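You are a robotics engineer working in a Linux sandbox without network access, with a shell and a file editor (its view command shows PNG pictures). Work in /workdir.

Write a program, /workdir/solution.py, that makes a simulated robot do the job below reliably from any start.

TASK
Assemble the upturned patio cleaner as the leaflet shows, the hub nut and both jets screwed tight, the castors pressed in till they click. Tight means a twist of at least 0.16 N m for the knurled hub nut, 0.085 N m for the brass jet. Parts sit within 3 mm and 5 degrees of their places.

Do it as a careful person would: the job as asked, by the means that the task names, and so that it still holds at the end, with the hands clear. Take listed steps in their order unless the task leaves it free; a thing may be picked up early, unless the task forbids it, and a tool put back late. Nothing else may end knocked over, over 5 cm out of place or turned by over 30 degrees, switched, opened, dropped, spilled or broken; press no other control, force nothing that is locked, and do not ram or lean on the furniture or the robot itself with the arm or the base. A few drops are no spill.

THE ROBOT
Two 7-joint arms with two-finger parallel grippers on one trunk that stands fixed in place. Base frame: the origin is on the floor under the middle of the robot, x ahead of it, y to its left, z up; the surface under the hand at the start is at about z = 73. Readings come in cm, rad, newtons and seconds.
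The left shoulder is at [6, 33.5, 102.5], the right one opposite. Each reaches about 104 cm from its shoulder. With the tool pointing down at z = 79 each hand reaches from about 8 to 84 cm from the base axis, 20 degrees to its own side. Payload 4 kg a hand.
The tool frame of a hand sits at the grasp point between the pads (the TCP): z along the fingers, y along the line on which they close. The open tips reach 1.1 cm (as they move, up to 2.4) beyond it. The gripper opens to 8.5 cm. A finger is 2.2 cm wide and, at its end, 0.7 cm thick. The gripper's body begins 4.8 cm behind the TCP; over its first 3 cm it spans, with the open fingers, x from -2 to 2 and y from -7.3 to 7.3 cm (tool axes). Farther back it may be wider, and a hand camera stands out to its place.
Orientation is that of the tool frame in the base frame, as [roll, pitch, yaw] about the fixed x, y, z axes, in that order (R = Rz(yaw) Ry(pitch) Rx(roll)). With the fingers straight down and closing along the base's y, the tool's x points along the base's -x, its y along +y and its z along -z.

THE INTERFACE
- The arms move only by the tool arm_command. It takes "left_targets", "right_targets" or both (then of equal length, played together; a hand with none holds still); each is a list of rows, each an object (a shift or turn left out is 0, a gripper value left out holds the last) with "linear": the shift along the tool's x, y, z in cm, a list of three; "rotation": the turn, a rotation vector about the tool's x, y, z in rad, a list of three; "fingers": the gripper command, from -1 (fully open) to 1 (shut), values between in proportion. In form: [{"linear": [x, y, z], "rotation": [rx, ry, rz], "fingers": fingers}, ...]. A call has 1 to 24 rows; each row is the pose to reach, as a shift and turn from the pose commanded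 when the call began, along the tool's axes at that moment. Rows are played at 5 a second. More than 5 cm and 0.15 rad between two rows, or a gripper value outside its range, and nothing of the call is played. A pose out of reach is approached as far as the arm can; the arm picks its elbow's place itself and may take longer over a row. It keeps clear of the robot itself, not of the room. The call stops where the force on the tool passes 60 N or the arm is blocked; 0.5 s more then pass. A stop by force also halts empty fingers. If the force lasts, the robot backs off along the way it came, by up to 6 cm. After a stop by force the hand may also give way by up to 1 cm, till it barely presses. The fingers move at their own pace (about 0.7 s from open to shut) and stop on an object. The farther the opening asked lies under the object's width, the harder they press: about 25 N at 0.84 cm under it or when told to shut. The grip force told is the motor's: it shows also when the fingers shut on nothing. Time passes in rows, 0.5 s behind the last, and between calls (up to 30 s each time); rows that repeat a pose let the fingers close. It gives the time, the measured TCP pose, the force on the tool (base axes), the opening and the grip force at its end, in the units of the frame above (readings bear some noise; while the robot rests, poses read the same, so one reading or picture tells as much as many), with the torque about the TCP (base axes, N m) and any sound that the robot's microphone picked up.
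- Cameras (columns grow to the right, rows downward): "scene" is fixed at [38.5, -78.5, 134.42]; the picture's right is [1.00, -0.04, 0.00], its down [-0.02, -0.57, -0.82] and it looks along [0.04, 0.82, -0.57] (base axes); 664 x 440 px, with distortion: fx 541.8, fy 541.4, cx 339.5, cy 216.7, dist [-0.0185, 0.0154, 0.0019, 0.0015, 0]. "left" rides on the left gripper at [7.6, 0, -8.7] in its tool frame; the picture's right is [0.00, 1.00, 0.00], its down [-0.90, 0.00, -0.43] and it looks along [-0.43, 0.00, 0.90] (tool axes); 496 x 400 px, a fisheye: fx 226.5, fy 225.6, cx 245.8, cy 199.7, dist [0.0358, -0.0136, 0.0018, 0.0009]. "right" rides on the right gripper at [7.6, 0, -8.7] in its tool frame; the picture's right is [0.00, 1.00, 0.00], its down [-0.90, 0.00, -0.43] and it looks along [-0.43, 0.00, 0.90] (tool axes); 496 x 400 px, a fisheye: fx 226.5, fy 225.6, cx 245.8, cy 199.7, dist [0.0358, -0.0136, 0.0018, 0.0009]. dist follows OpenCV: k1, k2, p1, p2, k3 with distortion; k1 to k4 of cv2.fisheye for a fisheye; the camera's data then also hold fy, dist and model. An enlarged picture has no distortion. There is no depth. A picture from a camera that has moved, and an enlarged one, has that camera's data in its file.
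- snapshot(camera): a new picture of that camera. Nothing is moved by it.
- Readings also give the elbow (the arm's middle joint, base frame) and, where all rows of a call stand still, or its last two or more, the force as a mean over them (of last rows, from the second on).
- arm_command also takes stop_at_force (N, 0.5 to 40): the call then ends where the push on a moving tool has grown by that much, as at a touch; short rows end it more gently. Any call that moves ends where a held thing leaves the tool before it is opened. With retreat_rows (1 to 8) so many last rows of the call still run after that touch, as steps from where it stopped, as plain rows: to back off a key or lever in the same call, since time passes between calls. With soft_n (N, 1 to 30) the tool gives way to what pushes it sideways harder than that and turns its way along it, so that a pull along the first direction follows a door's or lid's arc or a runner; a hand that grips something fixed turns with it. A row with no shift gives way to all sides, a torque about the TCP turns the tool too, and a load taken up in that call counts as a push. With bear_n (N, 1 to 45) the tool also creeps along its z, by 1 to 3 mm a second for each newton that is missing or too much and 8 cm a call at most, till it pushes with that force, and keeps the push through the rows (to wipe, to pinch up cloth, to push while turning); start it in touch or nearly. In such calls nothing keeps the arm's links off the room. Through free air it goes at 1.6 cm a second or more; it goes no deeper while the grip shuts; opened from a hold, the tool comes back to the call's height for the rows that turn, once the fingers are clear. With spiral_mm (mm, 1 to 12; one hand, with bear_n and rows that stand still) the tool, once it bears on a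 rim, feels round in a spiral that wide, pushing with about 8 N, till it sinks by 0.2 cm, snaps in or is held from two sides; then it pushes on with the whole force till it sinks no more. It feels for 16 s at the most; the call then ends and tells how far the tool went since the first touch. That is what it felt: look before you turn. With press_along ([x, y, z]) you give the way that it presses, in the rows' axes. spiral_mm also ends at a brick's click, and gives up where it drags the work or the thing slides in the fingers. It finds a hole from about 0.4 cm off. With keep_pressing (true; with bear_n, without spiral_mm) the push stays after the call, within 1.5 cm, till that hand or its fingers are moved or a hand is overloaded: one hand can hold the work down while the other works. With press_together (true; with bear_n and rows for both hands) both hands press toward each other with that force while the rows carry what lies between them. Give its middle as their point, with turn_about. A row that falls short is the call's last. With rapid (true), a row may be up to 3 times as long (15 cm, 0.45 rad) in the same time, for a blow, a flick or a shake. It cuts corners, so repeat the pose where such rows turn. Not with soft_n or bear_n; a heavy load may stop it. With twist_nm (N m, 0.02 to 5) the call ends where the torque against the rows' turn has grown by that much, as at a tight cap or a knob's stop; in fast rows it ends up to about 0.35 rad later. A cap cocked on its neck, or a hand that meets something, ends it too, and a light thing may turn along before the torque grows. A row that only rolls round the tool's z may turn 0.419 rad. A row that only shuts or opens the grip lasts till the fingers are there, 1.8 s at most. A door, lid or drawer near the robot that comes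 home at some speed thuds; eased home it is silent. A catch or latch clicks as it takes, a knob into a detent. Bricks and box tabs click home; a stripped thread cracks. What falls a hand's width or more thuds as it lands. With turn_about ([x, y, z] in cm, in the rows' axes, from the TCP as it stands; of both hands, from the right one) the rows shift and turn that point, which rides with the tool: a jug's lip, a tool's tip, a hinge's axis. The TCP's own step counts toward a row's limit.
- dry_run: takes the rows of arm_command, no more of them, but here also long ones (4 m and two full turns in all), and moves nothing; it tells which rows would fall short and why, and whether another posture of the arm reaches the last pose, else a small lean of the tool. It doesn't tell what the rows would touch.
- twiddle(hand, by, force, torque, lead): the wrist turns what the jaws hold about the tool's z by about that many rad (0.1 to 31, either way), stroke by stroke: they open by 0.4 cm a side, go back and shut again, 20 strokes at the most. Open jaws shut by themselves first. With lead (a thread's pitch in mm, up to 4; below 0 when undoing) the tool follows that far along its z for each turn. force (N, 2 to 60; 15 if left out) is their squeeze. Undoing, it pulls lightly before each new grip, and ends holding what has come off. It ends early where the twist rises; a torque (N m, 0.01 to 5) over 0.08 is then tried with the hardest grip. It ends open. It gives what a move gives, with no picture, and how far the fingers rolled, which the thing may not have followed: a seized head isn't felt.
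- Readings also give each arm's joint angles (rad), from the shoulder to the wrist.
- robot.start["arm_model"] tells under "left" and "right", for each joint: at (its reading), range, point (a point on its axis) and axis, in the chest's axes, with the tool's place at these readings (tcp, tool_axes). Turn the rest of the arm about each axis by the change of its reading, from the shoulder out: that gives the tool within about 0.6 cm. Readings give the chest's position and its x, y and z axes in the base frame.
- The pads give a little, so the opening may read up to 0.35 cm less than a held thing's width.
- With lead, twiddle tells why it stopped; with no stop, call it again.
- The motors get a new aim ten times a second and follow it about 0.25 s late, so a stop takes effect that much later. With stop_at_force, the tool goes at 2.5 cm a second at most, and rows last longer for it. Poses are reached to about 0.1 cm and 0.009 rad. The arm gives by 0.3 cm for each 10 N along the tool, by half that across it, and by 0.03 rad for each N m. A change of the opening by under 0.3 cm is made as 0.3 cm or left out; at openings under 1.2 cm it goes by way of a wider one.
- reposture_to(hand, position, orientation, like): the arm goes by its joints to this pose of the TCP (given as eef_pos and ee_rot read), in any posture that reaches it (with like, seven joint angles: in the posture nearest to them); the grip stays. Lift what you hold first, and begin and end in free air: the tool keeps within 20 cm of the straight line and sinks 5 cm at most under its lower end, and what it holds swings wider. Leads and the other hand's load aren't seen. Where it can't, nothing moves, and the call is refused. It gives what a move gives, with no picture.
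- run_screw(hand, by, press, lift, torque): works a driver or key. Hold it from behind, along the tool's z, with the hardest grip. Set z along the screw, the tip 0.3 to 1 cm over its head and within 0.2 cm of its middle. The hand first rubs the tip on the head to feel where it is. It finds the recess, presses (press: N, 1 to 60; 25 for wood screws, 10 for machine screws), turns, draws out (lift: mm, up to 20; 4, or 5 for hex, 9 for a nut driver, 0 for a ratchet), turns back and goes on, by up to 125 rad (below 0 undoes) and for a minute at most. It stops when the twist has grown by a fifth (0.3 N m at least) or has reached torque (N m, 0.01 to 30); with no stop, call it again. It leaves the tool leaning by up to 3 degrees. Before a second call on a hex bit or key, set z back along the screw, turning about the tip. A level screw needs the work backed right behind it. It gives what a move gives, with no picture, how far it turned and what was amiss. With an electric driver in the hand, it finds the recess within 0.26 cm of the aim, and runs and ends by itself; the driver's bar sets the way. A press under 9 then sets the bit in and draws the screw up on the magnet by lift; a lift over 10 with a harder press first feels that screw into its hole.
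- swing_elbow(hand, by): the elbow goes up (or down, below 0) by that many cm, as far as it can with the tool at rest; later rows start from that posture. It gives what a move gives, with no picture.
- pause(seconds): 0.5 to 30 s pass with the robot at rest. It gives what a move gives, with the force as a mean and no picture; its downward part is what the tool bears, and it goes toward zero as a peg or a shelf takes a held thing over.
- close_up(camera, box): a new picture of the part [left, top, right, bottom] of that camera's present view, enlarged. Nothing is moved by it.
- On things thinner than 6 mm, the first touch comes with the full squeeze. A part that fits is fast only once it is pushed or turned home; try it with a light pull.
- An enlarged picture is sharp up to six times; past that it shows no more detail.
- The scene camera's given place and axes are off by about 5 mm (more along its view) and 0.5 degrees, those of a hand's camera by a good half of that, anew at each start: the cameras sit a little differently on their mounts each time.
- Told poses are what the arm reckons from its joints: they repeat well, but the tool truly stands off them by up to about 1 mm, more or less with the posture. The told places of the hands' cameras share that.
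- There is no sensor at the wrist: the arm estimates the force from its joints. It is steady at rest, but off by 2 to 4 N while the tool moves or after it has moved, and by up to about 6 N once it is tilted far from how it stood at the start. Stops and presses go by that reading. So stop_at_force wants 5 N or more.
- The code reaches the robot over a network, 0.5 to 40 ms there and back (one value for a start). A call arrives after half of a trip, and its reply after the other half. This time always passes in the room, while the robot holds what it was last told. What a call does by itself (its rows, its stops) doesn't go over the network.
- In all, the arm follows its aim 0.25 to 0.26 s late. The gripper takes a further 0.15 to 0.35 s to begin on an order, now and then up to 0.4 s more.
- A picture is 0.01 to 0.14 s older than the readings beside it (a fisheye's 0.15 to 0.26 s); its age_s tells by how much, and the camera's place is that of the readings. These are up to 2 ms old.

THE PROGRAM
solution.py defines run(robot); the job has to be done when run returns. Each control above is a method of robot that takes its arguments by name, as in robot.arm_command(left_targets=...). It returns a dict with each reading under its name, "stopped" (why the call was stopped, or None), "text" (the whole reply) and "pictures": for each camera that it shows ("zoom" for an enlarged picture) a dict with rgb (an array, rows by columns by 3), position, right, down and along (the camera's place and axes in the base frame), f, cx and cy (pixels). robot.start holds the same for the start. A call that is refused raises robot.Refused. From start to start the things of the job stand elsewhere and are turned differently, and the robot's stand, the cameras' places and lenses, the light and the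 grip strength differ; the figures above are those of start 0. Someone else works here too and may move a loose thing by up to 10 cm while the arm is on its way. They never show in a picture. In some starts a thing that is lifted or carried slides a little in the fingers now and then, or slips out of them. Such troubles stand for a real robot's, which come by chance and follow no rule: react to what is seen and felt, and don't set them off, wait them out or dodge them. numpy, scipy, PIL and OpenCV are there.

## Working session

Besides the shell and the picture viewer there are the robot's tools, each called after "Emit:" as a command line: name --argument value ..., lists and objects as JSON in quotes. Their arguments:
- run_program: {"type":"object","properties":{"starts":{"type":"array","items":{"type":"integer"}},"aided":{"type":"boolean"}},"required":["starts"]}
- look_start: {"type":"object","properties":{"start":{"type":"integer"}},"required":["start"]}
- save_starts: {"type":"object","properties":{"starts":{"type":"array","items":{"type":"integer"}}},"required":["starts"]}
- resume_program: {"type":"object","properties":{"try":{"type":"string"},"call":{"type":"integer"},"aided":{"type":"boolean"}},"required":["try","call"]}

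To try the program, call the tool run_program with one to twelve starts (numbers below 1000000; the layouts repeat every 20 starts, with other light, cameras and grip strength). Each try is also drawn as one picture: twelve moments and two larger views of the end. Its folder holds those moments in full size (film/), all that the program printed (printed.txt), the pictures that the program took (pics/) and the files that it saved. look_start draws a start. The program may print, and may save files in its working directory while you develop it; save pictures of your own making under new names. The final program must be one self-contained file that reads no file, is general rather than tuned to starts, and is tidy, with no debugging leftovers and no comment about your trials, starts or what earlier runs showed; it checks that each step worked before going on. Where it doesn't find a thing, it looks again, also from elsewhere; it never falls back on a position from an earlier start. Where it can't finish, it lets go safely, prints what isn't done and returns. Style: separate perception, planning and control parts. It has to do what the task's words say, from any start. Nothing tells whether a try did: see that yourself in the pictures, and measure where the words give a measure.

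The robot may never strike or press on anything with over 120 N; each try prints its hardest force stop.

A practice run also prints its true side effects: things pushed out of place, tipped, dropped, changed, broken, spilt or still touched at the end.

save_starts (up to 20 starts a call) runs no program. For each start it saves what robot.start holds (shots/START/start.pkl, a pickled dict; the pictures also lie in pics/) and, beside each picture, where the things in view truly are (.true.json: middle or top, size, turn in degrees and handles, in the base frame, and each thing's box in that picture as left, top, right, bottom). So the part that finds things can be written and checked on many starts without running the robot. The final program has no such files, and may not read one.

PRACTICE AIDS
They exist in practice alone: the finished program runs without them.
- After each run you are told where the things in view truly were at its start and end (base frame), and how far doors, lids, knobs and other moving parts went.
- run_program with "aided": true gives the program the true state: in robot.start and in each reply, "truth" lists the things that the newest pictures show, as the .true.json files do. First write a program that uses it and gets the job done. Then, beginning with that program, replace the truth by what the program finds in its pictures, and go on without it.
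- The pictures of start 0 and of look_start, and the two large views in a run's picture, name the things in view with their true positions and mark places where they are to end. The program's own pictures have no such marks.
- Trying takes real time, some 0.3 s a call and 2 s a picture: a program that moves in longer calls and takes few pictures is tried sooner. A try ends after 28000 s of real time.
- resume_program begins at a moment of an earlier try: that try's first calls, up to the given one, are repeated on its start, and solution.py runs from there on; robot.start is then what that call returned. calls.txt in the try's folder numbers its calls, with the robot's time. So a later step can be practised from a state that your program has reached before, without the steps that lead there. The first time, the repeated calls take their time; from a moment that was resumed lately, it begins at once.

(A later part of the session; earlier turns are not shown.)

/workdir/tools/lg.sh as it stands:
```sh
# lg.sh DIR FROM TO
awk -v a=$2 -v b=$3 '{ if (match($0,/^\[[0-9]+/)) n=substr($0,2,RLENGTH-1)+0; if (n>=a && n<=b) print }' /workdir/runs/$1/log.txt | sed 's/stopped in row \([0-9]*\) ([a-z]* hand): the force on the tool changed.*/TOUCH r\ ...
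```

Emit:
run_program --starts '[155,156,157,158,159,160,161,162,163,164]' --aided true

```text
start 155: the program ran to its end; ended at 1459 s after 792 calls; force stops 0; side effects: none; picture: runs/049_start155/film.png
truly, at the start (base frame, cm): patio cleaner deck middle [47.6, -2.1, 75.9], turned -93.0 degrees; ball bearing middle [54.0, 14.4, 73.6], turned -115.0 degrees; seal collar middle [42.0, 24.8, 73.4], turned 145.0 degrees; spray bar middle [29.1, 16.2, 73.6], turned -100.0 degrees; knurled hub nut middle [62.8, 10.8, 73.7], turned -110.0 degrees; castor middle [42.1, 17.2, 74.0], turned -131.0 degrees; castor middle [29.7, -3.7, 74.0], turned 96.0 degrees; castor middle [30.6, -24.5, 74.0], turned 2.0 degrees; castor middle [52.6, -26.7, 74.0], turned -98.0 degrees; brass jet middle [64.1, -18.1, 73.8], turned -3.0 degrees; brass jet middle [63.7, -1.2, 73.8], turned -146.0 degrees; grease tin middle [53.5, 32.3, 73.8], turned -75.0 degrees; brown mailer right inner wall middle [38.7, 33.7, 73.1], turned to -0.0 degrees (shut 90.0, open 0.0); cup seal middle [42.9, -34.1, 73.4], turned -90.0 degrees; cup seal middle [49.8, -33.8, 73.4], turned -90.0 degrees; cup seal middle [36.8, -33.6, 73.4], turned -90.0 degrees
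truly, at the end (base frame, cm): patio cleaner deck middle [47.8, -1.9, 75.9], turned -93.0 degrees; ball bearing middle [47.8, -1.8, 74.8], turned -149.0 degrees; seal collar middle [47.8, -1.8, 75.9], turned 123.0 degrees; spray bar middle [47.7, -1.8, 76.9], turned -92.0 degrees; knurled hub nut middle [47.8, -1.9, 78.3], turned -131.0 degrees; castor middle [57.1, -12.8, 76.9], turned -93.0 degrees; castor middle [38.3, 7.9, 76.9], turned -93.0 degrees; castor middle [37.4, -11.9, 76.9], turned -93.0 degrees; castor middle [58.1, 6.9, 76.9], turned -92.0 degrees; brass jet middle [48.0, 6.0, 77.9], turned 177.0 degrees; brass jet middle [47.5, -9.6, 77.9], turned 10.0 degrees; alloy pump head middle [36.0, -57.0, 75.5], turned -90.0 degrees; brown mailer front wall middle [31.3, 51.5, 73.1], turned to 0.0 degrees (shut 90.0, open 0.0); brown mailer middle [38.7, 51.5, 73.1], turned -90.0 degrees; brown mailer right front ear middle [31.4, 41.0, 73.1], turned to -0.0 degrees (shut 90.0, open 0.0); seal retainer middle [36.5, -40.2, 73.5], turned -90.0 degrees
truly, parts that move: brown mailer right inner wall turns from 90 (shut) to 0 (open) degrees: -0 at the start, -0 to -0 on the way, -0 at the end; brown mailer right wall top turns from 90 (shut) to 0 (open) degrees: -0 at the start, -0 to -0 on the way, -0 at the end; brown mailer right outer wall turns from 90 (shut) to 0 (open) degrees: -0 at the start, -0 to -0 on the way, -0 at the end; brown mailer right front ear turns from 90 (shut) to 0 (open) degrees: -0 at the start, -0 to -0 on the way, -0 at the end; brown mailer right lid wing turns from 90 (shut) to 0 (open) degrees: 0 at the start, 0 to 0 on the way, 0 at the end; brown mailer right back ear turns from 90 (shut) to 0 (open) degrees: 0 at the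 start, 0 to 0 on the way, 0 at the end; brown mailer front wall turns from 90 (shut) to 0 (open) degrees: 0 at the start, 0 to 0 on the way, 0 at the end; brown mailer left front ear turns from 90 (shut) to 0 (open) degrees: -0 at the start, -0 to -0 on the way, -0 at the end
[76] Setback: the ball bearing isn't where it was seen
[792] The patio cleaner is assembled.

start 156: the program ran to its end; ended at 1488 s after 815 calls; force stops 0; side effects: none; picture: runs/049_start156/film.png
truly, at the start (base frame, cm): patio cleaner deck middle [53.0, 3.5, 75.9], turned -90.0 degrees; ball bearing middle [59.6, 19.0, 73.6], turned 82.0 degrees; seal collar middle [34.1, -2.4, 73.4], turned -94.0 degrees; spray bar middle [35.7, 21.7, 73.6], turned 101.0 degrees; knurled hub nut middle [60.4, 24.1, 73.7], turned -22.0 degrees; castor middle [64.8, -12.4, 74.0], turned -26.0 degrees; castor middle [55.9, -21.5, 74.0], turned -31.0 degrees; castor middle [45.9, -20.1, 74.0], turned -26.0 degrees; castor middle [68.0, 13.9, 74.0], turned -122.0 degrees; brass jet middle [38.1, -19.2, 73.8], turned -134.0 degrees; brass jet middle [67.3, -3.4, 73.8], turned 116.0 degrees; brown mailer right inner wall middle [43.7, 38.7, 73.1], turned to -0.0 degrees (shut 90.0, open 0.0); grease tin middle [58.5, 37.3, 73.8], turned -75.0 degrees; brown mailer right wall top middle [43.7, 41.7, 73.1], turned to -0.0 degrees (shut 90.0, open 0.0); cup seal middle [41.8, -28.6, 73.4], turned -90.0 degrees; cup seal middle [47.9, -29.1, 73.4], turned -90.0 degrees
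truly, at the end (base frame, cm): patio cleaner deck middle [52.9, 3.6, 75.9], turned -89.0 degrees; ball bearing middle [52.9, 3.5, 74.8], turned 73.0 degrees; seal collar middle [52.9, 3.6, 75.9], turned -63.0 degrees; spray bar middle [52.9, 3.5, 76.9], turned 90.0 degrees; knurled hub nut middle [52.9, 3.6, 78.3], turned -34.0 degrees; castor middle [42.9, 12.7, 76.9], turned -90.0 degrees; castor middle [62.7, 13.0, 76.9], turned -90.0 degrees; castor middle [62.9, -6.8, 76.9], turned -89.0 degrees; castor middle [43.1, -7.0, 76.9], turned -89.0 degrees; brass jet middle [52.9, -4.3, 77.9], turned 15.0 degrees; brass jet middle [52.9, 11.3, 77.9], turned -150.0 degrees; alloy pump head middle [41.0, -52.0, 75.5], turned -90.0 degrees; brown mailer right front ear middle [36.4, 46.0, 73.1], turned to -0.0 degrees (shut 90.0, open 0.0); brown mailer front wall middle [36.3, 56.5, 73.1], turned to 0.0 degrees (shut 90.0, open 0.0); brown mailer right outer wall middle [43.7, 44.9, 73.1], turned to -0.0 degrees (shut 90.0, open 0.0); brown mailer middle [43.7, 56.5, 73.1], turned -90.0 degrees
truly, parts that move: brown mailer right inner wall turns from 90 (shut) to 0 (open) degrees: -0 at the start, -0 to -0 on the way, -0 at the end; brown mailer right wall top turns from 90 (shut) to 0 (open) degrees: -0 at the start, -0 to -0 on the way, -0 at the end; brown mailer right front ear turns from 90 (shut) to 0 (open) degrees: -0 at the start, -0 to -0 on the way, -0 at the end; brown mailer right outer wall turns from 90 (shut) to 0 (open) degrees: -0 at the start, -0 to -0 on the way, -0 at the end; brown mailer right back ear turns from 90 (shut) to 0 (open) degrees: 0 at the start, 0 to 0 on the way, 0 at the end; brown mailer front wall turns from 90 (shut) to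 0 (open) degrees: 0 at the start, 0 to 0 on the way, 0 at the end; brown mailer right lid wing turns from 90 (shut) to 0 (open) degrees: 0 at the start, 0 to 0 on the way, 0 at the end
[307] Setback: no brass jet is to be seen
[792] Setback: the right hand fell short
[815] The patio cleaner is assembled.

start 157: the program ran to its end; ended at 1478 s after 784 calls; force stops 0; side effects: none; picture: runs/049_start157/film.png
truly, at the start (base frame, cm): patio cleaner deck middle [45.7, -2.7, 75.9], turned 17.0 degrees; ball bearing middle [46.5, 21.3, 73.6], turned -34.0 degrees; seal collar middle [54.4, 17.2, 73.4], turned 75.0 degrees; spray bar middle [32.5, 25.8, 73.6], turned -1.0 degrees; knurled hub nut middle [35.8, 17.9, 73.7], turned 77.0 degrees; castor middle [59.4, -27.4, 74.0], turned -94.0 degrees; castor middle [27.0, -4.1, 74.0], turned -20.0 degrees; castor middle [24.9, 11.6, 74.0], turned -87.0 degrees; castor middle [40.6, -26.6, 74.0], turned 22.0 degrees; brass jet middle [30.4, -26.3, 73.8], turned 116.0 degrees; brass jet middle [26.2, -15.8, 73.8], turned -28.0 degrees; hollow dowel middle [51.5, -34.0, 73.6], turned -90.0 degrees; cup seal middle [44.8, -33.8, 73.4], turned -90.0 degrees; cup seal middle [37.9, -34.1, 73.4], turned -90.0 degrees; grease tin middle [48.5, 32.3, 73.8], turned -75.0 degrees; hollow dowel middle [51.5, -40.5, 73.6], turned -90.0 degrees
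truly, at the end (base frame, cm): patio cleaner deck middle [45.7, -2.8, 75.9], turned 18.0 degrees; ball bearing middle [45.7, -2.7, 74.8], turned -45.0 degrees; seal collar middle [45.7, -2.7, 75.9], turned 75.0 degrees; spray bar middle [45.7, -2.7, 76.9], turned 18.0 degrees; knurled hub nut middle [45.7, -2.8, 78.3], turned 55.0 degrees; castor middle [51.5, 9.5, 76.9], turned -163.0 degrees; castor middle [38.8, -15.4, 76.9], turned -162.0 degrees; castor middle [32.7, 3.4, 76.9], turned -162.0 degrees; castor middle [57.6, -9.3, 76.9], turned -162.0 degrees; brass jet middle [53.1, -0.3, 77.9], turned 91.0 degrees; brass jet middle [38.3, -5.2, 77.9], turned -101.0 degrees; alloy pump head middle [31.0, -57.0, 75.5], turned -90.0 degrees; brown mailer middle [33.7, 51.5, 73.1], turned -90.0 degrees; brown mailer front wall middle [26.3, 51.5, 73.1], turned to 0.0 degrees (shut 90.0, open 0.0); seal retainer middle [31.5, -40.2, 73.5], turned -90.0 degrees; brown mailer back wall middle [41.1, 51.5, 73.1], turned to -0.0 degrees (shut 90.0, open 0.0)
truly, parts that move: brown mailer right inner wall turns from 90 (shut) to 0 (open) degrees: -0 at the start, -0 to -0 on the way, -0 at the end; brown mailer right wall top turns from 90 (shut) to 0 (open) degrees: -0 at the start, -0 to -0 on the way, -0 at the end; brown mailer right front ear turns from 90 (shut) to 0 (open) degrees: -0 at the start, -0 to -0 on the way, -0 at the end; brown mailer right outer wall turns from 90 (shut) to 0 (open) degrees: -0 at the start, -0 to -0 on the way, -0 at the end; brown mailer right lid wing turns from 90 (shut) to 0 (open) degrees: 0 at the start, 0 to 0 on the way, 0 at the end; brown mailer right back ear turns from 90 (shut) to 0 (open) degrees: 0 at the start,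 0 to 0 on the way, 0 at the end; brown mailer front wall turns from 90 (shut) to 0 (open) degrees: 0 at the start, 0 to 0 on the way, 0 at the end; brown mailer back wall turns from 90 (shut) to 0 (open) degrees: -0 at the start, -0 to -0 on the way, -0 at the end
[325] Setback: no brass jet is to be seen
[784] The patio cleaner is assembled.

start 158: the program ran to its end; ended at 1542 s after 847 calls; force stops 0; side effects: none; picture: runs/049_start158/film.png
truly, at the start (base frame, cm): patio cleaner deck middle [56.6, 6.0, 75.9], turned -94.0 degrees; ball bearing middle [36.7, 10.8, 73.6], turned -19.0 degrees; seal collar middle [61.4, 22.5, 73.4], turned 98.0 degrees; spray bar middle [38.4, 24.2, 73.6], turned -107.0 degrees; knurled hub nut middle [55.2, 23.6, 73.7], turned 37.0 degrees; castor middle [61.2, -22.6, 74.0], turned -67.0 degrees; castor middle [65.2, -12.2, 74.0], turned 82.0 degrees; castor middle [34.9, 1.1, 74.0], turned -170.0 degrees; castor middle [36.6, -8.3, 74.0], turned 141.0 degrees; brass jet middle [53.1, -22.9, 73.8], turned 35.0 degrees; brass jet middle [43.9, -20.5, 73.8], turned -56.0 degrees; cup seal middle [47.9, -29.1, 73.4], turned -90.0 degrees; cup seal middle [54.8, -28.8, 73.4], turned -90.0 degrees; cup seal middle [41.8, -28.6, 73.4], turned -90.0 degrees; brown mailer right inner wall middle [43.7, 38.7, 73.1], turned to -0.0 degrees (shut 90.0, open 0.0); seal retainer middle [48.1, -35.7, 73.5], turned -90.0 degrees
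truly, at the end (base frame, cm): patio cleaner deck middle [56.6, 5.7, 75.9], turned -94.0 degrees; ball bearing middle [56.6, 5.7, 74.8], turned -46.0 degrees; seal collar middle [56.6, 5.7, 75.9], turned 84.0 degrees; spray bar middle [56.6, 5.7, 76.9], turned -95.0 degrees; knurled hub nut middle [56.6, 5.7, 78.3], turned 24.0 degrees; castor middle [65.7, -5.5, 76.9], turned -94.0 degrees; castor middle [67.1, 14.3, 76.9], turned -94.0 degrees; castor middle [47.3, 15.6, 76.9], turned -94.0 degrees; castor middle [46.0, -4.1, 76.9], turned -91.0 degrees; brass jet middle [57.3, 13.5, 77.9], turned -171.0 degrees; brass jet middle [55.8, -2.1, 77.9], turned 54.0 degrees; alloy pump head middle [41.0, -52.0, 75.5], turned -90.0 degrees; brown mailer right front ear middle [36.4, 46.0, 73.1], turned to -0.0 degrees (shut 90.0, open 0.0); brown mailer front wall middle [36.3, 56.5, 73.1], turned to 0.0 degrees (shut 90.0, open 0.0); brown mailer right outer wall middle [43.7, 44.9, 73.1], turned to -0.0 degrees (shut 90.0, open 0.0); brown mailer middle [43.7, 56.5, 73.1], turned -90.0 degrees
truly, parts that move: brown mailer right inner wall turns from 90 (shut) to 0 (open) degrees: -0 at the start, -0 to -0 on the way, -0 at the end; brown mailer right wall top turns from 90 (shut) to 0 (open) degrees: -0 at the start, -0 to -0 on the way, -0 at the end; brown mailer right front ear turns from 90 (shut) to 0 (open) degrees: -0 at the start, -0 to -0 on the way, -0 at the end; brown mailer right outer wall turns from 90 (shut) to 0 (open) degrees: -0 at the start, -0 to -0 on the way, -0 at the end; brown mailer right back ear turns from 90 (shut) to 0 (open) degrees: 0 at the start, 0 to 0 on the way, 0 at the end; brown mailer front wall turns from 90 (shut) to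 0 (open) degrees: 0 at the start, 0 to 0 on the way, 0 at the end; brown mailer right lid wing turns from 90 (shut) to 0 (open) degrees: 0 at the start, 0 to 0 on the way, 0 at the end
[308] Setback: the brass jet isn't where it was seen
[426] Setback: the brass jet doesn't sit right
[847] The patio cleaner is assembled.

start 159: the program ran to its end; ended at 1745 s after 1028 calls; force stops 0; side effects: none; picture: runs/049_start159/film.png
truly, at the start (base frame, cm): patio cleaner deck middle [43.0, -1.5, 75.9], turned -90.0 degrees; ball bearing middle [53.8, 14.1, 73.6], turned -119.0 degrees; seal collar middle [23.9, -0.1, 73.4], turned 172.0 degrees; spray bar middle [29.7, 19.7, 73.6], turned 54.0 degrees; knurled hub nut middle [47.8, 21.6, 73.7], turned 106.0 degrees; castor middle [33.1, -25.0, 74.0], turned 153.0 degrees; castor middle [25.1, -10.5, 74.0], turned -114.0 degrees; castor middle [43.8, -27.4, 74.0], turned 153.0 degrees; castor middle [58.7, -13.0, 74.0], turned -113.0 degrees; brass jet middle [23.7, -21.9, 73.8], turned 130.0 degrees; brass jet middle [26.6, 8.6, 73.8], turned 158.0 degrees; grease tin middle [48.5, 32.3, 73.8], turned -75.0 degrees; hollow dowel middle [51.5, -34.0, 73.6], turned -90.0 degrees; cup seal middle [44.8, -33.8, 73.4], turned -90.0 degrees; cup seal middle [37.9, -34.1, 73.4], turned -90.0 degrees; hollow dowel middle [51.5, -40.5, 73.6], turned -90.0 degrees
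truly, at the end (base frame, cm): patio cleaner deck middle [43.0, -1.7, 75.9], turned -90.0 degrees; ball bearing middle [43.0, -1.7, 74.8], turned -116.0 degrees; seal collar middle [43.0, -1.7, 75.9], turned 154.0 degrees; spray bar middle [43.0, -1.7, 76.9], turned 90.0 degrees; knurled hub nut middle [43.0, -1.7, 78.3], turned 107.0 degrees; castor middle [52.9, 7.7, 76.9], turned -90.0 degrees; castor middle [33.1, 7.6, 76.9], turned -90.0 degrees; castor middle [52.9, -12.1, 76.9], turned -90.0 degrees; castor middle [33.1, -12.2, 76.9], turned -91.0 degrees; brass jet middle [43.0, 6.1, 77.9], turned 166.0 degrees; brass jet middle [43.0, -9.5, 77.9], turned 15.0 degrees; alloy pump head middle [31.0, -57.0, 75.5], turned -90.0 degrees; brown mailer middle [33.7, 51.5, 73.1], turned -90.0 degrees; brown mailer front wall middle [26.3, 51.5, 73.1], turned to 0.0 degrees (shut 90.0, open 0.0); seal retainer middle [31.5, -40.2, 73.5], turned -90.0 degrees; brown mailer back wall middle [41.1, 51.5, 73.1], turned to -0.0 degrees (shut 90.0, open 0.0)
truly, parts that move: brown mailer right inner wall turns from 90 (shut) to 0 (open) degrees: -0 at the start, -0 to -0 on the way, -0 at the end; brown mailer right wall top turns from 90 (shut) to 0 (open) degrees: -0 at the start, -0 to -0 on the way, -0 at the end; brown mailer right front ear turns from 90 (shut) to 0 (open) degrees: -0 at the start, -0 to -0 on the way, -0 at the end; brown mailer right outer wall turns from 90 (shut) to 0 (open) degrees: -0 at the start, -0 to -0 on the way, -0 at the end; brown mailer right lid wing turns from 90 (shut) to 0 (open) degrees: 0 at the start, 0 to 0 on the way, 0 at the end; brown mailer right back ear turns from 90 (shut) to 0 (open) degrees: 0 at the start, 0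 to 0 on the way, 0 at the end; brown mailer front wall turns from 90 (shut) to 0 (open) degrees: 0 at the start, 0 to 0 on the way, 0 at the end; brown mailer back wall turns from 90 (shut) to 0 (open) degrees: -0 at the start, -0 to -0 on the way, -0 at the end
[300] Setback: no brass jet is to be seen
[374] Setback: the brass jet left the fingers
[448] Setback: the brass jet lies otherwise than planned for
[620] Setback: the castor left the fingers
[864] Setback: the castor isn't where it was seen
[1028] The patio cleaner is assembled.

start 160: the program ran to its end; ended at 1435 s after 724 calls; force stops 0; side effects: none; picture: runs/049_start160/film.png
truly, at the start (base frame, cm): patio cleaner deck middle [41.2, 3.2, 75.9], turned 98.0 degrees; ball bearing middle [60.4, 9.0, 73.6], turned 40.0 degrees; seal collar middle [34.2, 20.8, 73.4], turned 63.0 degrees; spray bar middle [47.0, 21.3, 73.6], turned -2.0 degrees; knurled hub nut middle [38.1, 27.3, 73.7], turned -142.0 degrees; castor middle [30.8, -19.6, 74.0], turned -116.0 degrees; castor middle [62.2, -30.4, 74.0], turned 167.0 degrees; castor middle [59.3, -17.4, 74.1], turned 159.0 degrees; castor middle [42.2, -26.0, 74.0], turned 144.0 degrees; brass jet middle [60.4, -10.6, 73.8], turned 171.0 degrees; brass jet middle [60.0, -2.6, 73.8], turned 112.0 degrees; grease tin middle [53.5, 32.3, 73.8], turned -75.0 degrees; cup seal middle [49.8, -33.8, 73.4], turned -90.0 degrees; hollow dowel middle [56.5, -34.0, 73.6], turned -90.0 degrees; brown mailer right inner wall middle [38.7, 33.7, 73.1], turned to -0.0 degrees (shut 90.0, open 0.0); cup seal middle [42.9, -34.1, 73.4], turned -90.0 degrees
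truly, at the end (base frame, cm): patio cleaner deck middle [41.3, 3.1, 75.9], turned 99.0 degrees; ball bearing middle [41.3, 3.1, 74.8], turned 58.0 degrees; seal collar middle [41.3, 3.1, 75.9], turned 51.0 degrees; spray bar middle [41.3, 3.1, 76.9], turned -81.0 degrees; knurled hub nut middle [41.3, 3.1, 78.3], turned -145.0 degrees; castor middle [30.1, 10.8, 76.9], turned -82.0 degrees; castor middle [49.6, 13.8, 76.9], turned -83.0 degrees; castor middle [33.1, -8.8, 76.9], turned -81.0 degrees; castor middle [52.7, -5.8, 76.9], turned -80.0 degrees; brass jet middle [42.5, -4.6, 77.9], turned -7.0 degrees; brass jet middle [40.1, 10.8, 77.9], turned -157.0 degrees; alloy pump head middle [36.0, -57.0, 75.5], turned -90.0 degrees; brown mailer front wall middle [31.3, 51.5, 73.1], turned to 0.0 degrees (shut 90.0, open 0.0); brown mailer middle [38.7, 51.5, 73.1], turned -90.0 degrees; brown mailer right front ear middle [31.4, 41.0, 73.1], turned to -0.0 degrees (shut 90.0, open 0.0); seal retainer middle [36.5, -40.2, 73.5], turned -90.0 degrees
truly, parts that move: brown mailer right inner wall turns from 90 (shut) to 0 (open) degrees: -0 at the start, -0 to -0 on the way, -0 at the end; brown mailer right wall top turns from 90 (shut) to 0 (open) degrees: -0 at the start, -0 to -0 on the way, -0 at the end; brown mailer right outer wall turns from 90 (shut) to 0 (open) degrees: -0 at the start, -0 to -0 on the way, -0 at the end; brown mailer right front ear turns from 90 (shut) to 0 (open) degrees: -0 at the start, -0 to -0 on the way, -0 at the end; brown mailer right lid wing turns from 90 (shut) to 0 (open) degrees: 0 at the start, 0 to 0 on the way, 0 at the end; brown mailer right back ear turns from 90 (shut) to 0 (open) degrees: 0 at the start,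 0 to 0 on the way, 0 at the end; brown mailer front wall turns from 90 (shut) to 0 (open) degrees: 0 at the start, 0 to 0 on the way, 0 at the end; brown mailer left front ear turns from 90 (shut) to 0 (open) degrees: -0 at the start, -0 to -0 on the way, -0 at the end
[724] The patio cleaner is assembled.

start 161: the program ran to its end; ended at 1452 s after 776 calls; force stops 0; side effects: none; picture: runs/049_start161/film.png
truly, at the start (base frame, cm): patio cleaner deck middle [48.0, 8.5, 75.9], turned -90.0 degrees; ball bearing middle [51.6, 25.3, 73.6], turned -64.0 degrees; seal collar middle [45.7, 41.0, 73.4], turned -101.0 degrees; spray bar middle [49.2, 31.8, 73.6], turned 2.0 degrees; knurled hub nut middle [37.6, 26.0, 73.7], turned -135.0 degrees; castor middle [36.1, -10.2, 74.3], turned -11.0 degrees; castor middle [33.3, -17.3, 74.0], turned -159.0 degrees; castor middle [30.8, -1.6, 74.0], turned -105.0 degrees; castor middle [59.1, -9.2, 74.2], turned 154.0 degrees; brass jet middle [32.1, 10.5, 73.8], turned 63.0 degrees; brass jet middle [50.2, -19.1, 73.8], turned -130.0 degrees; cup seal middle [49.8, -23.8, 73.4], turned -90.0 degrees; hollow dowel middle [56.5, -24.0, 73.6], turned -90.0 degrees; cup seal middle [42.9, -24.1, 73.4], turned -90.0 degrees; seal retainer middle [49.7, -30.4, 73.5], turned -90.0 degrees; hollow dowel middle [56.5, -30.5, 73.6], turned -90.0 degrees
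truly, at the end (base frame, cm): patio cleaner deck middle [48.1, 8.4, 75.9], turned -90.0 degrees; ball bearing middle [48.1, 8.3, 74.8], turned -82.0 degrees; seal collar middle [48.1, 8.4, 75.9], turned -145.0 degrees; spray bar middle [48.1, 8.4, 76.9], turned -90.0 degrees; knurled hub nut middle [48.1, 8.4, 78.3], turned -137.0 degrees; castor middle [38.2, -2.2, 76.9], turned -90.0 degrees; castor middle [58.0, -2.1, 76.9], turned -89.0 degrees; castor middle [57.9, 17.7, 76.9], turned -90.0 degrees; castor middle [38.1, 17.6, 76.9], turned -90.0 degrees; brass jet middle [48.0, 16.2, 77.9], turned 151.0 degrees; brass jet middle [48.1, 0.6, 77.9], turned 3.0 degrees; alloy pump head middle [36.0, -47.0, 75.5], turned -90.0 degrees; brown mailer right front ear middle [31.4, 51.0, 73.1], turned to -0.0 degrees (shut 90.0, open 0.0); brown mailer right outer wall middle [38.7, 49.8, 73.1], turned to -0.0 degrees (shut 90.0, open 0.0); brown mailer right wall top middle [38.7, 46.7, 73.1], turned to -0.0 degrees (shut 90.0, open 0.0); brown mailer right inner wall middle [38.7, 43.7, 73.1], turned to -0.0 degrees (shut 90.0, open 0.0)
truly, parts that move: brown mailer right inner wall turns from 90 (shut) to 0 (open) degrees: -0 at the start, -0 to -0 on the way, -0 at the end; brown mailer right wall top turns from 90 (shut) to 0 (open) degrees: -0 at the start, -0 to -0 on the way, -0 at the end; brown mailer right outer wall turns from 90 (shut) to 0 (open) degrees: -0 at the start, -0 to -0 on the way, -0 at the end; brown mailer right front ear turns from 90 (shut) to 0 (open) degrees: -0 at the start, -0 to -0 on the way, -0 at the end; brown mailer right back ear turns from 90 (shut) to 0 (open) degrees: 0 at the start, 0 to 0 on the way, 0 at the end;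 brown mailer right lid wing turns from 90 (shut) to 0 (open) degrees: 0 at the start, 0 to 0 on the way, 0 at the end; brown mailer front wall turns from 90 (shut) to 0 (open) degrees: 0 at the start, 0 to 0 on the way, 0 at the end
[296] Setback: no brass jet is to be seen
[776] The patio cleaner is assembled.

start 162: the program ran to its end; ended at 1440 s after 754 calls; force stops 0; side effects: none; picture: runs/049_start162/film.png
truly, at the start (base frame, cm): patio cleaner deck middle [49.4, 0.4, 75.9], turned -86.0 degrees; ball bearing middle [46.6, 16.3, 73.6], turned -97.0 degrees; seal collar middle [36.6, 25.7, 73.4], turned -150.0 degrees; spray bar middle [55.4, 21.9, 73.6], turned 1.0 degrees; knurled hub nut middle [30.8, 12.8, 73.7], turned -49.0 degrees; castor middle [30.5, 4.8, 74.0], turned 128.0 degrees; castor middle [30.9, -2.5, 74.0], turned -45.0 degrees; castor middle [29.5, -10.9, 74.0], turned 126.0 degrees; castor middle [41.6, -26.0, 74.0], turned -146.0 degrees; brass jet middle [33.3, -27.2, 73.8], turned 42.0 degrees; brass jet middle [63.2, -16.3, 73.8], turned -128.0 degrees; grease tin middle [53.5, 32.3, 73.8], turned -75.0 degrees; brown mailer right inner wall middle [38.7, 33.7, 73.1], turned to -0.0 degrees (shut 90.0, open 0.0); cup seal middle [49.8, -33.8, 73.4], turned -90.0 degrees; hollow dowel middle [56.5, -34.0, 73.6], turned -90.0 degrees; brown mailer right wall top middle [38.7, 36.7, 73.1], turned to -0.0 degrees (shut 90.0, open 0.0)
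truly, at the end (base frame, cm): patio cleaner deck middle [49.3, 0.9, 75.9], turned -85.0 degrees; ball bearing middle [49.3, 0.9, 74.8], turned -104.0 degrees; seal collar middle [49.3, 0.9, 75.9], turned -162.0 degrees; spray bar middle [49.2, 0.9, 76.9], turned -85.0 degrees; knurled hub nut middle [49.3, 0.9, 78.3], turned -3.0 degrees; castor middle [38.6, 9.2, 76.9], turned -85.0 degrees; castor middle [40.4, -10.5, 76.9], turned -84.0 degrees; castor middle [60.1, -8.7, 76.9], turned -84.0 degrees; castor middle [58.3, 11.0, 76.9], turned -85.0 degrees; brass jet middle [50.0, -6.9, 77.9], turned 31.0 degrees; brass jet middle [48.5, 8.7, 77.9], turned 7.0 degrees; alloy pump head middle [36.0, -57.0, 75.5], turned -90.0 degrees; brown mailer front wall middle [31.3, 51.5, 73.1], turned to 0.0 degrees (shut 90.0, open 0.0); brown mailer middle [38.7, 51.5, 73.1], turned -90.0 degrees; brown mailer right front ear middle [31.4, 41.0, 73.1], turned to -0.0 degrees (shut 90.0, open 0.0); seal retainer middle [36.5, -40.2, 73.5], turned -90.0 degrees
truly, parts that move: brown mailer right inner wall turns from 90 (shut) to 0 (open) degrees: -0 at the start, -0 to -0 on the way, -0 at the end; brown mailer right wall top turns from 90 (shut) to 0 (open) degrees: -0 at the start, -0 to -0 on the way, -0 at the end; brown mailer right back ear turns from 90 (shut) to 0 (open) degrees: 0 at the start, 0 to 0 on the way, 0 at the end; brown mailer right outer wall turns from 90 (shut) to 0 (open) degrees: -0 at the start, -0 to -0 on the way, -0 at the end; brown mailer right front ear turns from 90 (shut) to 0 (open) degrees: -0 at the start, -0 to -0 on the way, -0 at the end; brown mailer right lid wing turns from 90 (shut) to 0 (open) degrees: 0 at the start, 0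 to 0 on the way, 0 at the end; brown mailer front wall turns from 90 (shut) to 0 (open) degrees: 0 at the start, 0 to 0 on the way, 0 at the end; brown mailer left front ear turns from 90 (shut) to 0 (open) degrees: -0 at the start, -0 to -0 on the way, -0 at the end
[255] Setback: the brass jet can't be fitted as it is held
[754] The patio cleaner is assembled.

start 163: the program ran to its end; ended at 1584 s after 904 calls; force stops 0; side effects: none; picture: runs/049_start163/film.png
truly, at the start (base frame, cm): patio cleaner deck middle [55.9, 4.6, 75.9], turned -88.0 degrees; ball bearing middle [62.7, 26.4, 73.6], turned 109.0 degrees; seal collar middle [33.3, -3.6, 73.4], turned -65.0 degrees; spray bar middle [50.2, 26.6, 73.6], turned -175.0 degrees; knurled hub nut middle [37.0, 2.2, 73.7], turned -65.0 degrees; castor middle [64.4, -18.9, 74.0], turned 71.0 degrees; castor middle [40.4, 18.2, 74.0], turned 178.0 degrees; castor middle [54.6, -19.8, 74.0], turned 85.0 degrees; castor middle [39.4, -15.7, 74.0], turned -19.0 degrees; brass jet middle [46.4, -19.3, 73.8], turned 112.0 degrees; brass jet middle [67.3, -9.9, 73.8], turned 140.0 degrees; cup seal middle [47.9, -29.1, 73.4], turned -90.0 degrees; cup seal middle [41.8, -28.6, 73.4], turned -90.0 degrees; cup seal middle [54.8, -28.8, 73.4], turned -90.0 degrees; seal retainer middle [48.1, -35.7, 73.5], turned -90.0 degrees; seal retainer middle [41.5, -35.2, 73.5], turned -90.0 degrees
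truly, at the end (base frame, cm): patio cleaner deck middle [55.9, 4.9, 75.9], turned -89.0 degrees; ball bearing middle [55.9, 4.9, 74.8], turned 88.0 degrees; seal collar middle [55.9, 4.9, 75.9], turned -37.0 degrees; spray bar middle [55.9, 4.9, 76.9], turned 92.0 degrees; knurled hub nut middle [55.9, 4.9, 78.3], turned -44.0 degrees; castor middle [45.8, 14.0, 76.9], turned -88.0 degrees; castor middle [65.6, 14.5, 76.9], turned -89.0 degrees; castor middle [66.0, -5.3, 76.9], turned -88.0 degrees; castor middle [46.3, -5.8, 76.9], turned -88.0 degrees; brass jet middle [56.2, -2.9, 77.9], turned -179.0 degrees; brass jet middle [55.6, 12.7, 77.9], turned -178.0 degrees; alloy pump head middle [41.0, -52.0, 75.5], turned -90.0 degrees; brown mailer right front ear middle [36.4, 46.0, 73.1], turned to -0.0 degrees (shut 90.0, open 0.0); brown mailer front wall middle [36.3, 56.5, 73.1], turned to 0.0 degrees (shut 90.0, open 0.0); brown mailer right outer wall middle [43.7, 44.9, 73.1], turned to -0.0 degrees (shut 90.0, open 0.0); brown mailer middle [43.7, 56.5, 73.1], turned -90.0 degrees
truly, parts that move: brown mailer right inner wall turns from 90 (shut) to 0 (open) degrees: -0 at the start, -0 to -0 on the way, -0 at the end; brown mailer right wall top turns from 90 (shut) to 0 (open) degrees: -0 at the start, -0 to -0 on the way, -0 at the end; brown mailer right outer wall turns from 90 (shut) to 0 (open) degrees: -0 at the start, -0 to -0 on the way, -0 at the end; brown mailer right front ear turns from 90 (shut) to 0 (open) degrees: -0 at the start, -0 to -0 on the way, -0 at the end; brown mailer right back ear turns from 90 (shut) to 0 (open) degrees: 0 at the start, 0 to 0 on the way, 0 at the end; brown mailer front wall turns from 90 (shut)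 to 0 (open) degrees: 0 at the start, 0 to 0 on the way, 0 at the end; brown mailer right lid wing turns from 90 (shut) to 0 (open) degrees: 0 at the start, 0 to 0 on the way, 0 at the end
[339] Setback: no brass jet is to be seen
[652] Setback: something lies where the castor was to go
[904] The patio cleaner is assembled.

start 164: the program ran to its end; ended at 1529 s after 812 calls; force stops 0; side effects: none; picture: runs/049_start164/film.png
truly, at the start (base frame, cm): patio cleaner deck middle [43.7, 8.4, 75.9], turned -90.0 degrees; ball bearing middle [35.4, 34.2, 73.6], turned -16.0 degrees; seal collar middle [40.4, 28.5, 73.4], turned 24.0 degrees; spray bar middle [27.9, 28.7, 73.6], turned -97.0 degrees; knurled hub nut middle [54.9, 34.0, 73.7], turned 27.0 degrees; castor middle [28.7, -8.4, 74.0], turned 135.0 degrees; castor middle [23.5, 5.6, 74.0], turned 126.0 degrees; castor middle [25.1, 14.2, 74.0], turned -141.0 degrees; castor middle [51.4, -6.5, 76.2], turned -67.0 degrees; brass jet middle [24.7, -1.8, 73.8], turned -9.0 degrees; brass jet middle [58.6, 5.1, 73.8], turned 33.0 degrees; leaflet middle [72.3, 61.5, 86.3], turned -90.0 degrees; brown mailer right lid wing middle [48.4, 51.8, 73.1], turned to 0.0 degrees (shut 90.0, open 0.0); grease tin middle [48.5, 42.3, 73.8], turned -75.0 degrees; brown mailer tuck flap middle [55.3, 61.5, 73.1], turned to -0.0 degrees (shut 90.0, open 0.0); leaflet middle [73.7, 1.5, 86.3], turned -87.0 degrees
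truly, at the end (base frame, cm): patio cleaner deck middle [43.7, 8.5, 75.9], turned -89.0 degrees; ball bearing middle [43.7, 8.5, 74.8], turned -34.0 degrees; seal collar middle [43.7, 8.5, 75.9], turned 22.0 degrees; spray bar middle [43.7, 8.5, 76.9], turned -89.0 degrees; knurled hub nut middle [43.7, 8.5, 78.3], turned -1.0 degrees; castor middle [33.7, 17.7, 76.9], turned -89.0 degrees; castor middle [53.7, -1.9, 76.9], turned -89.0 degrees; castor middle [33.9, -2.1, 76.9], turned -89.0 degrees; castor middle [53.5, 17.9, 76.9], turned -89.0 degrees; brass jet middle [43.8, 0.7, 77.9], turned -28.0 degrees; brass jet middle [43.6, 16.3, 77.9], turned -180.0 degrees; alloy pump head middle [31.0, -47.0, 75.5], turned -90.0 degrees; brown mailer right outer wall middle [33.7, 49.9, 73.1], turned to -0.0 degrees (shut 90.0, open 0.0); brown mailer right wall top middle [33.7, 46.7, 73.1], turned to -0.0 degrees (shut 90.0, open 0.0); brown mailer right front ear middle [26.4, 51.0, 73.1], turned to -0.0 degrees (shut 90.0, open 0.0); brown mailer right inner wall middle [33.7, 43.7, 73.1], turned to -0.0 degrees (shut 90.0, open 0.0)
truly, parts that move: brown mailer right lid wing turns from 90 (shut) to 0 (open) degrees: 0 at the start, 0 to 0 on the way, 0 at the end; brown mailer tuck flap turns from 90 (shut) to 0 (open) degrees: -0 at the start, -0 to -0 on the way, -0 at the end; brown mailer lid turns from 90 (shut) to 0 (open) degrees: -0 at the start, -0 to -0 on the way, -0 at the end; brown mailer right inner wall turns from 90 (shut) to 0 (open) degrees: -0 at the start, -0 to -0 on the way, -0 at the end; brown mailer right wall top turns from 90 (shut) to 0 (open) degrees: -0 at the start, -0 to -0 on the way, -0 at the end; brown mailer right back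 ear turns from 90 (shut) to 0 (open) degrees: 0 at the start, 0 to 0 on the way, 0 at the end; brown mailer right outer wall turns from 90 (shut) to 0 (open) degrees: -0 at the start, -0 to -0 on the way, -0 at the end; brown mailer right front ear turns from 90 (shut) to 0 (open) degrees: -0 at the start, -0 to -0 on the way, -0 at the end
[245] Setback: the brass jet isn't where it was seen
[812] The patio cleaner is assembled.
```

```bash
cd /workdir; for s in 156 157 159 161 163; do echo == $s; grep -E "^      brass jet|survey" runs/049_start$s/log.txt | head -6 | tr '\n' ' ' | sed 's/  */ /g' | cut -c1-330; echo; done; sh tools/lg.sh 049_start156 770 800 170 | grep -v " seat s\| part "; sh tools/lg.sh 049_start163 630 660 200| grep -v " seat s"; sh tools/lg.sh 049_start162 230 275 170
```

```text
== 156
[65 46s c65] survey True votes 0.02 brass jet 38.1,-19.3,73.8 -134 lean 90 s0.64 [369 723s c118] survey True votes 0.35 brass jet 67.2,-3.5,73.8 116 lean 90 s0.64 

== 157
[65 48s c73] survey True votes 0.07 brass jet 26.4,-15.9,73.8 -28 lean 90 s0.62 [386 747s c136] survey True votes 0.4 brass jet 30.5,-26.4,73.8 116 lean 90 s0.54 

== 159
[68 48s c72] survey True votes 0.06 brass jet 23.7,-21.8,73.8 131 lean 90 s0.56 [361 695s c166] survey True votes 0.44 brass jet 26.6,8.8,73.8 158 lean 90 s0.60 [436 794s c223] survey True votes 0.44 brass jet 42.2,19.5,73.8 44 lean 90 s0.57 

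== 161
[65 46s c63] survey True votes 0.09 brass jet 50.1,-19.2,73.8 -130 lean 90 s0.60 [357 694s c151] survey True votes 0.38 brass jet 32.0,10.6,73.8 63 lean 90 s0.59 

== 163
[66 48s c63] survey True votes 0.03 brass jet 67.2,-10.0,73.8 141 lean 90 s0.56 [402 765s c120] survey True votes 0.31 brass jet 46.4,-19.4,73.8 112 lean 90 s0.48 [719 1291s c170] survey True votes 0.31 

[773] stance castor [ 0.02 -0.03 0.08] lean 0.006 yaw -180 s0.83
[779] stance castor [-0.05 -0.03 -0.09] lean 0.005 yaw -180 s0.68
[784] TRUE castor [42.4 13.4 77.1] -180.0 tilt 1
[785] TRUE castor [42.8 12.7 77.1] -90.0 tilt 2
[790] stance castor [-0.02 -0.02 0.08] lean 0.008 yaw -1 s0.76
[792] *** Setback: the right hand fell short
[634] stance castor [-0.11 0.1 -0.34] lean 0.005 yaw 0 s0.70
[634] *** Fitted: castor
[634] CHOOSE castor [ 54.57 -19.89 73.93] right cost 2.71 w3.00 grasp 0.47 spare 1.4 pick tilt 6d camyaw -5 place tilt 5d camyaw 90 [ 63.6 -31.9 74.07] STOPOVER
[638] part castor s0.75 lean 92 [ 54.55 -19.87 73.98] [-0.03 0.03 0.05 -0. 0.02 -0. ]
[642] part castor s0.58 lean 93 [ 54.58 -19.87 73.98] [ 0.03 0. -0. -0. 0. -0. ]
[651] {'sf': 6.0} [62.68, -27.61, 76.78] F [-1.6, 0.4, 1.1] gap 3.01 TOUCH r5
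[652] {'sf': 6.0} [62.63, -27.64, 76.77] F [-1.7, 0.3, 1.1] gap 3.01 TOUCH r4
[652] *** Setback: something lies where the castor was to go
[233] seat s0.82 [-0. -0.01 0.04 0. 0. 0. ] deckz 73.02 | deck s0.63 [ 0.04 0.01 -0.01 0. ] play 0.2
[233] stance hub nut [0.01 0.01 0. ] lean 0.004 yaw -45 s0.82
[233] *** Fitted: hub nut
[233] CHOOSE brass jet [ 63.2 -16.32 73.8 ] left cost 3.01 w1.85 grasp 1.32 spare 1.4 pick tilt 35u camyaw -38 place tilt 55d camyaw 109 [50.11 -7.38 76.81] seat
[238] part brass jet s0.76 lean 90 [ 63.2 -16.22 73.8 ] [-0. 0.1 0. 0. 0. -0. ]
[242] part brass jet s0.77 lean 90 [ 63.18 -16.23 73.8 ] [-0.02 -0.02 0. 0. 0. 0. ]
[253] held s0.75 [ 0.01 0.01 0.06 -0. 0.03 0.02] gap [1.84]
[255] seat s0.49 [ 0.1 0.08 0.04 -0. -0. -0.01] deckz 73.06 | deck s0.57 [-0.12 -0.05 -0.02 -0. ] play -0.2
[255] *** Setback: the brass jet can't be fitted as it is held
[262] TRUE brass jet [64. 16.1 73.8] -150.0 tilt 90
[263] CHOOSE brass jet [64. 16. 73.8] left cost 1.84 w1.85 grasp 1.23 spare 1.4 pick tilt 55u camyaw -60 place tilt 35d camyaw 94 [49. 8.21 76.84] seat
[268] part brass jet s0.76 lean 90 [64.04 16.12 73.8 ] [ 0.04 0.12 0. 0. -0. 0.01]
[272] part brass jet s0.83 lean 90 [64.02 16.1 73.8 ] [-0.02 -0.02 -0. 0. 0. 0. ]
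```

```bash
cd /workdir && sh tools/lg.sh 049_start158 385 470 150 | grep -v "twiddle"
```

```text
[385] part brass jet s0.74 lean 90 [ 38.99 -20.1 73.82] [-0.02 0.01 0.01 -0. 0. -0. ]
[395] held s0.84 [ 0.11 0.02 -0.06 -0. 0.03 -0. ] gap [1.84]
[397] seat s0.66 [-0.03 -0.03 -0.01 0. -0. 0.02] deckz 73.00 | deck s0.83 [ 0.1 -0.07 0.05 0. ] play -0.7
[400] held s0.84 [-0.01 -0.01 -0. -0. 0.01 -0. ] gap [1.84]
[402] seat s0.60 [ 0.03 -0.03 0.01 0. -0. -0. ] deckz 73.01 | deck s0.83 [ 0.04 0.03 0.01 -0. ] play -1.1
[404] TRUE brass jet [56.7 13.7 78.2] -166.0 tilt 2
[406] swung True | deck s0.87 [ 0.01 0.04 0. -0. ] play 3.0
[410] held s0.83 [-0.03 0.03 -0.07 0.01 -0.01 -0.01] gap [1.84]
[412] seat s0.61 [ 0.04 0. 0.02 0. -0. -0. ] deckz 73.02 | deck s0.83 [-0.04 0.02 -0.01 0. ] play 2.1
[415] held s0.85 [ 0.03 -0.01 0.01 0. 0. -0. ] gap [1.84]
[417] seat s0.63 [-0.03 -0.02 0.01 0. -0. -0. ] deckz 73.01 | deck s0.84 [-0. -0.01 -0.02 -0. ] play 2.5
[421] swung False | deck s0.86 [ 0.06 0.02 -0.01 0. ] play 3.4
[421] release [0.03 0.03 0.53] F [-6.4, -2.8, 3.3]
[422] TRUE brass jet [55.9 -1.8 78.3] -29.0 tilt 29
[423] TRUE brass jet [55.5 -1.9 78.3] -54.0 tilt 42
[426] seat s0.63 [-0.04 0.01 -0.01 0. -0. 0.01] deckz 73.00 | deck s0.84 [-0.01 -0. -0.01 0. ] play -0.2
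[426] stance brass jet [0.14 0.15 0.71] lean 0.732 yaw -10 s0.68
[426] *** Setback: the brass jet doesn't sit right
[427] CHOOSE brass jet [55.54 -1.86 78.22] left cost 5.20 w1.94 grasp 2.08 spare 1.4 pick tilt 17u camyaw -59 place tilt 17u camyaw -119 [ 52.26 -21.6
[433] part brass jet s0.70 lean 42 [55.56 -1.82 78.23] [ 0.02 0.04 0. -0. -0. -0. ]
[437] part brass jet s0.73 lean 42 [55.54 -1.82 78.23] [-0.02 -0. 0.01 -0. -0. -0.01]
[446] TRUE brass jet [ 51.5 -20.4 73.8] -130.0 tilt 90
[447] CHOOSE brass jet [ 52. -21. 73.8] left cost 1.97 w1.85 grasp 1.23 spare 1.4 pick tilt 55u camyaw -41 place tilt 35d camyaw 71 [56.11 -1.76 76.78
[454] part brass jet s0.74 lean 90 [ 51.53 -20.4 73.8 ] [-0.47 0.6 0. -0. -0. 0.02]
[458] part brass jet s0.77 lean 90 [ 51.58 -20.48 73.81] [ 0.05 -0.08 0. -0. -0. -0. ]
[462] part brass jet s0.72 lean 90 [ 51.61 -20.46 73.82] [0.03 0.03 0.01 0. 0. 0. ]
```

```bash
cd /workdir && sed -n 1,110p src/d_vision.py; cat tools/vw.py | head -30
```

```text
# ======================================================================================
# Perception: matching shapes to pictures
# ======================================================================================

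def camera_pose(picture):
    axes = np.c_[picture["right"], picture["down"], picture["along"]]
    return frame(picture["position"], Rotation.from_matrix(axes).as_matrix())


TABLE_HUE = np.array([-0.14, 0.0, -0.27])


def white_balance(rgb):
    """The gains that undo a camera's colour cast, from a picture that mostly shows the green table."""
    colours = cv2.blur(np.asarray(rgb, np.float32), (5, 5))[::4, ::4].reshape(-1, 3)
    colours = np.log(colours[(colours[:, 1] > 35) & (colours.max(1) < 245)] + 1)
    hues = colours - colours[:, 1:2]
    hue = np.median(hues[hues.sum(1) <= np.median(hues.sum(1))], 0)
    for _ in range(3):
        misses = np.linalg.norm(hues - hue, axis=1)
        hue = np.median(hues[misses <= np.percentile(misses, 30)], 0)
    return np.exp(TABLE_HUE - hue).astype(np.float32)


class View:
    """An enlarged picture from a hand's camera, with the fields that shapes are matched to."""

    def __init__(self, picture, mount=None, covers=(), gains=1.0):
        self.rgb = np.asarray(picture["rgb"], np.uint8)
        self.gains = gains
        self.pose = camera_pose(picture) @ (np.eye(4) if mount is None else mount)
        self.focal = picture["f"]
        self.centre = np.array([picture["cx"], picture["cy"]])
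        self.clear = np.zeros(self.rgb.shape[:2], np.uint8)
        self.clear[3:-3, 3:-3] = 1
        for corners in covers:
            self.paint(self.clear, corners, 0, 0.04)

    @property
    def eye(self):
        return self.pose[:3, 3]

    def project(self, points):
        local = apply(inverse(self.pose), points)
        return self.focal * local[..., :2] / np.maximum(local[..., 2:], 0.5) + self.centre

    def scale(self, pose, points):
        """Pixels for each centimetre at the middle of some points in a pose's frame."""
        return self.focal / max(np.dot(apply(pose, points.mean(0)) - self.eye, self.pose[:3, 2]), 1.0)

    def shows(self, points):
        return sample(self.clear, self.project(points)) > 0

    def paint(self, mask, points, value, border):
        """Fill the outline of some points, and a border in cm round it, in a mask of the picture."""
        outline = cv2.convexHull(np.clip(self.project(points), -1e4, 1e4).round().astype(np.int32))
        cv2.fillConvexPoly(mask, outline, value)
        cv2.polylines(mask, [outline], True, value, max(1, round(2 * border * self.scale(np.eye(4), points))))

    def tints(self):
        """Masks of the colours that tell the things apart."""
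        smooth = cv2.GaussianBlur(self.rgb.astype(np.float32), (0, 0), 1.0)
        balanced = smooth * self.gains
        balanced += np.clip((smooth - 210) / 25, 0, 1) * (balanced.max(2, keepdims=True) - balanced)
        red, green, blue = np.moveaxis(np.log(balanced + 12), 2, 0)
        warm, cool = red - green, blue - green
        table = (warm + cool < -0.16) & (warm > -0.27) & (warm < 0.03) & (cool > -0.39) & (cool < -0.09)
        if table.any():
            table &= green < np.percentile(green[table], 90) + 0.12
        shaded_brass = (cool < -0.33) & (warm > 0.15) & (balanced[..., 1] < 60)
        brass = ((cool < -0.42) & (warm > -0.1) | shaded_brass) & (warm < 0.65)
        masks = {"table": table,
                 "red": (warm > 0.25) & (cool > -0.2 - 0.1 * warm),
                 "blue": (cool > 0.18) & (warm < 0),
                 "brass": brass,
                 "gleam": brass | (smooth[..., :2].min(2) > 210),
                 "wood": (warm > 0.12) & (cool < -0.28),
                 "bare": ~table & (abs(warm) < 0.25) & (abs(cool) < 0.25)}
        return {name: mask.astype(np.uint8) for name, mask in masks.items()}

    def field(self, blur):
        """The picture's edges, smeared over about this many pixels."""
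        return smeared_edges(self, 0.8 * 1.3 ** max(0, round(math.log(blur / 0.8, 1.3))))


def sample(image, pixels):
    """The image's values between its pixels; zero outside it."""
    grid = np.asarray(pixels, np.float32).reshape(-1, 2)
    padded = np.concatenate([grid, np.zeros((-len(grid) % 1024, 2), np.float32)]).reshape(-1, 1024, 2)
    values = cv2.remap(image, padded, None, cv2.INTER_LINEAR)
    return values.reshape(-1, *image.shape[2:])[:len(grid)].reshape(*pixels.shape[:-1], *image.shape[2:])


@functools.lru_cache(32)
def smeared_edges(view, blur):
    return cv2.GaussianBlur(thin_edges(view), (0, 0), blur) * (2.5 * blur)


@functools.lru_cache(16)
def thin_edges(view):
    """Edges one pixel wide and of like weight, as vectors at twice the angle of their normals."""
    image = np.log(cv2.GaussianBlur(view.rgb.astype(np.float32), (0, 0), 0.9) + 25)
    across, downward = cv2.Scharr(image, -1, 1, 0) / 32, cv2.Scharr(image, -1, 0, 1) / 32
    doubled = np.dstack([(across ** 2 - downward ** 2).mean(2), (2 * across * downward).mean(2)])
    energy = np.hypot(doubled[..., 0], doubled[..., 1])
    angle = 0.5 * np.arctan2(doubled[..., 1], doubled[..., 0])
    step = np.dstack([np.cos(angle), np.sin(angle)])
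import sys; sys.path.insert(0,'/workdir/tools')
from pl import *
import json,cv2
from dv import sheet
def pic(run,n):
    calls=[int(l.split()[0]) for l in open(f'/workdir/runs/{run}/calls.txt') if 'close_up' in l]
    fs=sorted(glob.glob(f'/workdir/runs/{run}/pics/*_zoom.json'),key=lambda f:int(f.split('/')[-1].split('_')[0]))
    f=fs[calls.index(n)-len(calls)]; j=json.load(open(f)); j['rgb']=cv2.imread(f[:-5]+'.png')[:,:,::-1]; return j
def draw(view,items,label='',sp=.08):
    im=np.ascontiguousarray(view.rgb[:,:,::-1]).copy()
    for k,(sh,pose) in enumerate(items):
        p,_=visible_edges(sh,pose,view,sp)
        for u in view.project(apply(pose,p)) if len(p) else (): cv2.circle(im,(int(round(u[0])),int(round(u[1]))),1,((0,255,255),(255,255,0),(255,0,255))[k%3],-1)
    cv2.putText(im,label,(3,14),0,.5,(255,0,255),1); return im
```

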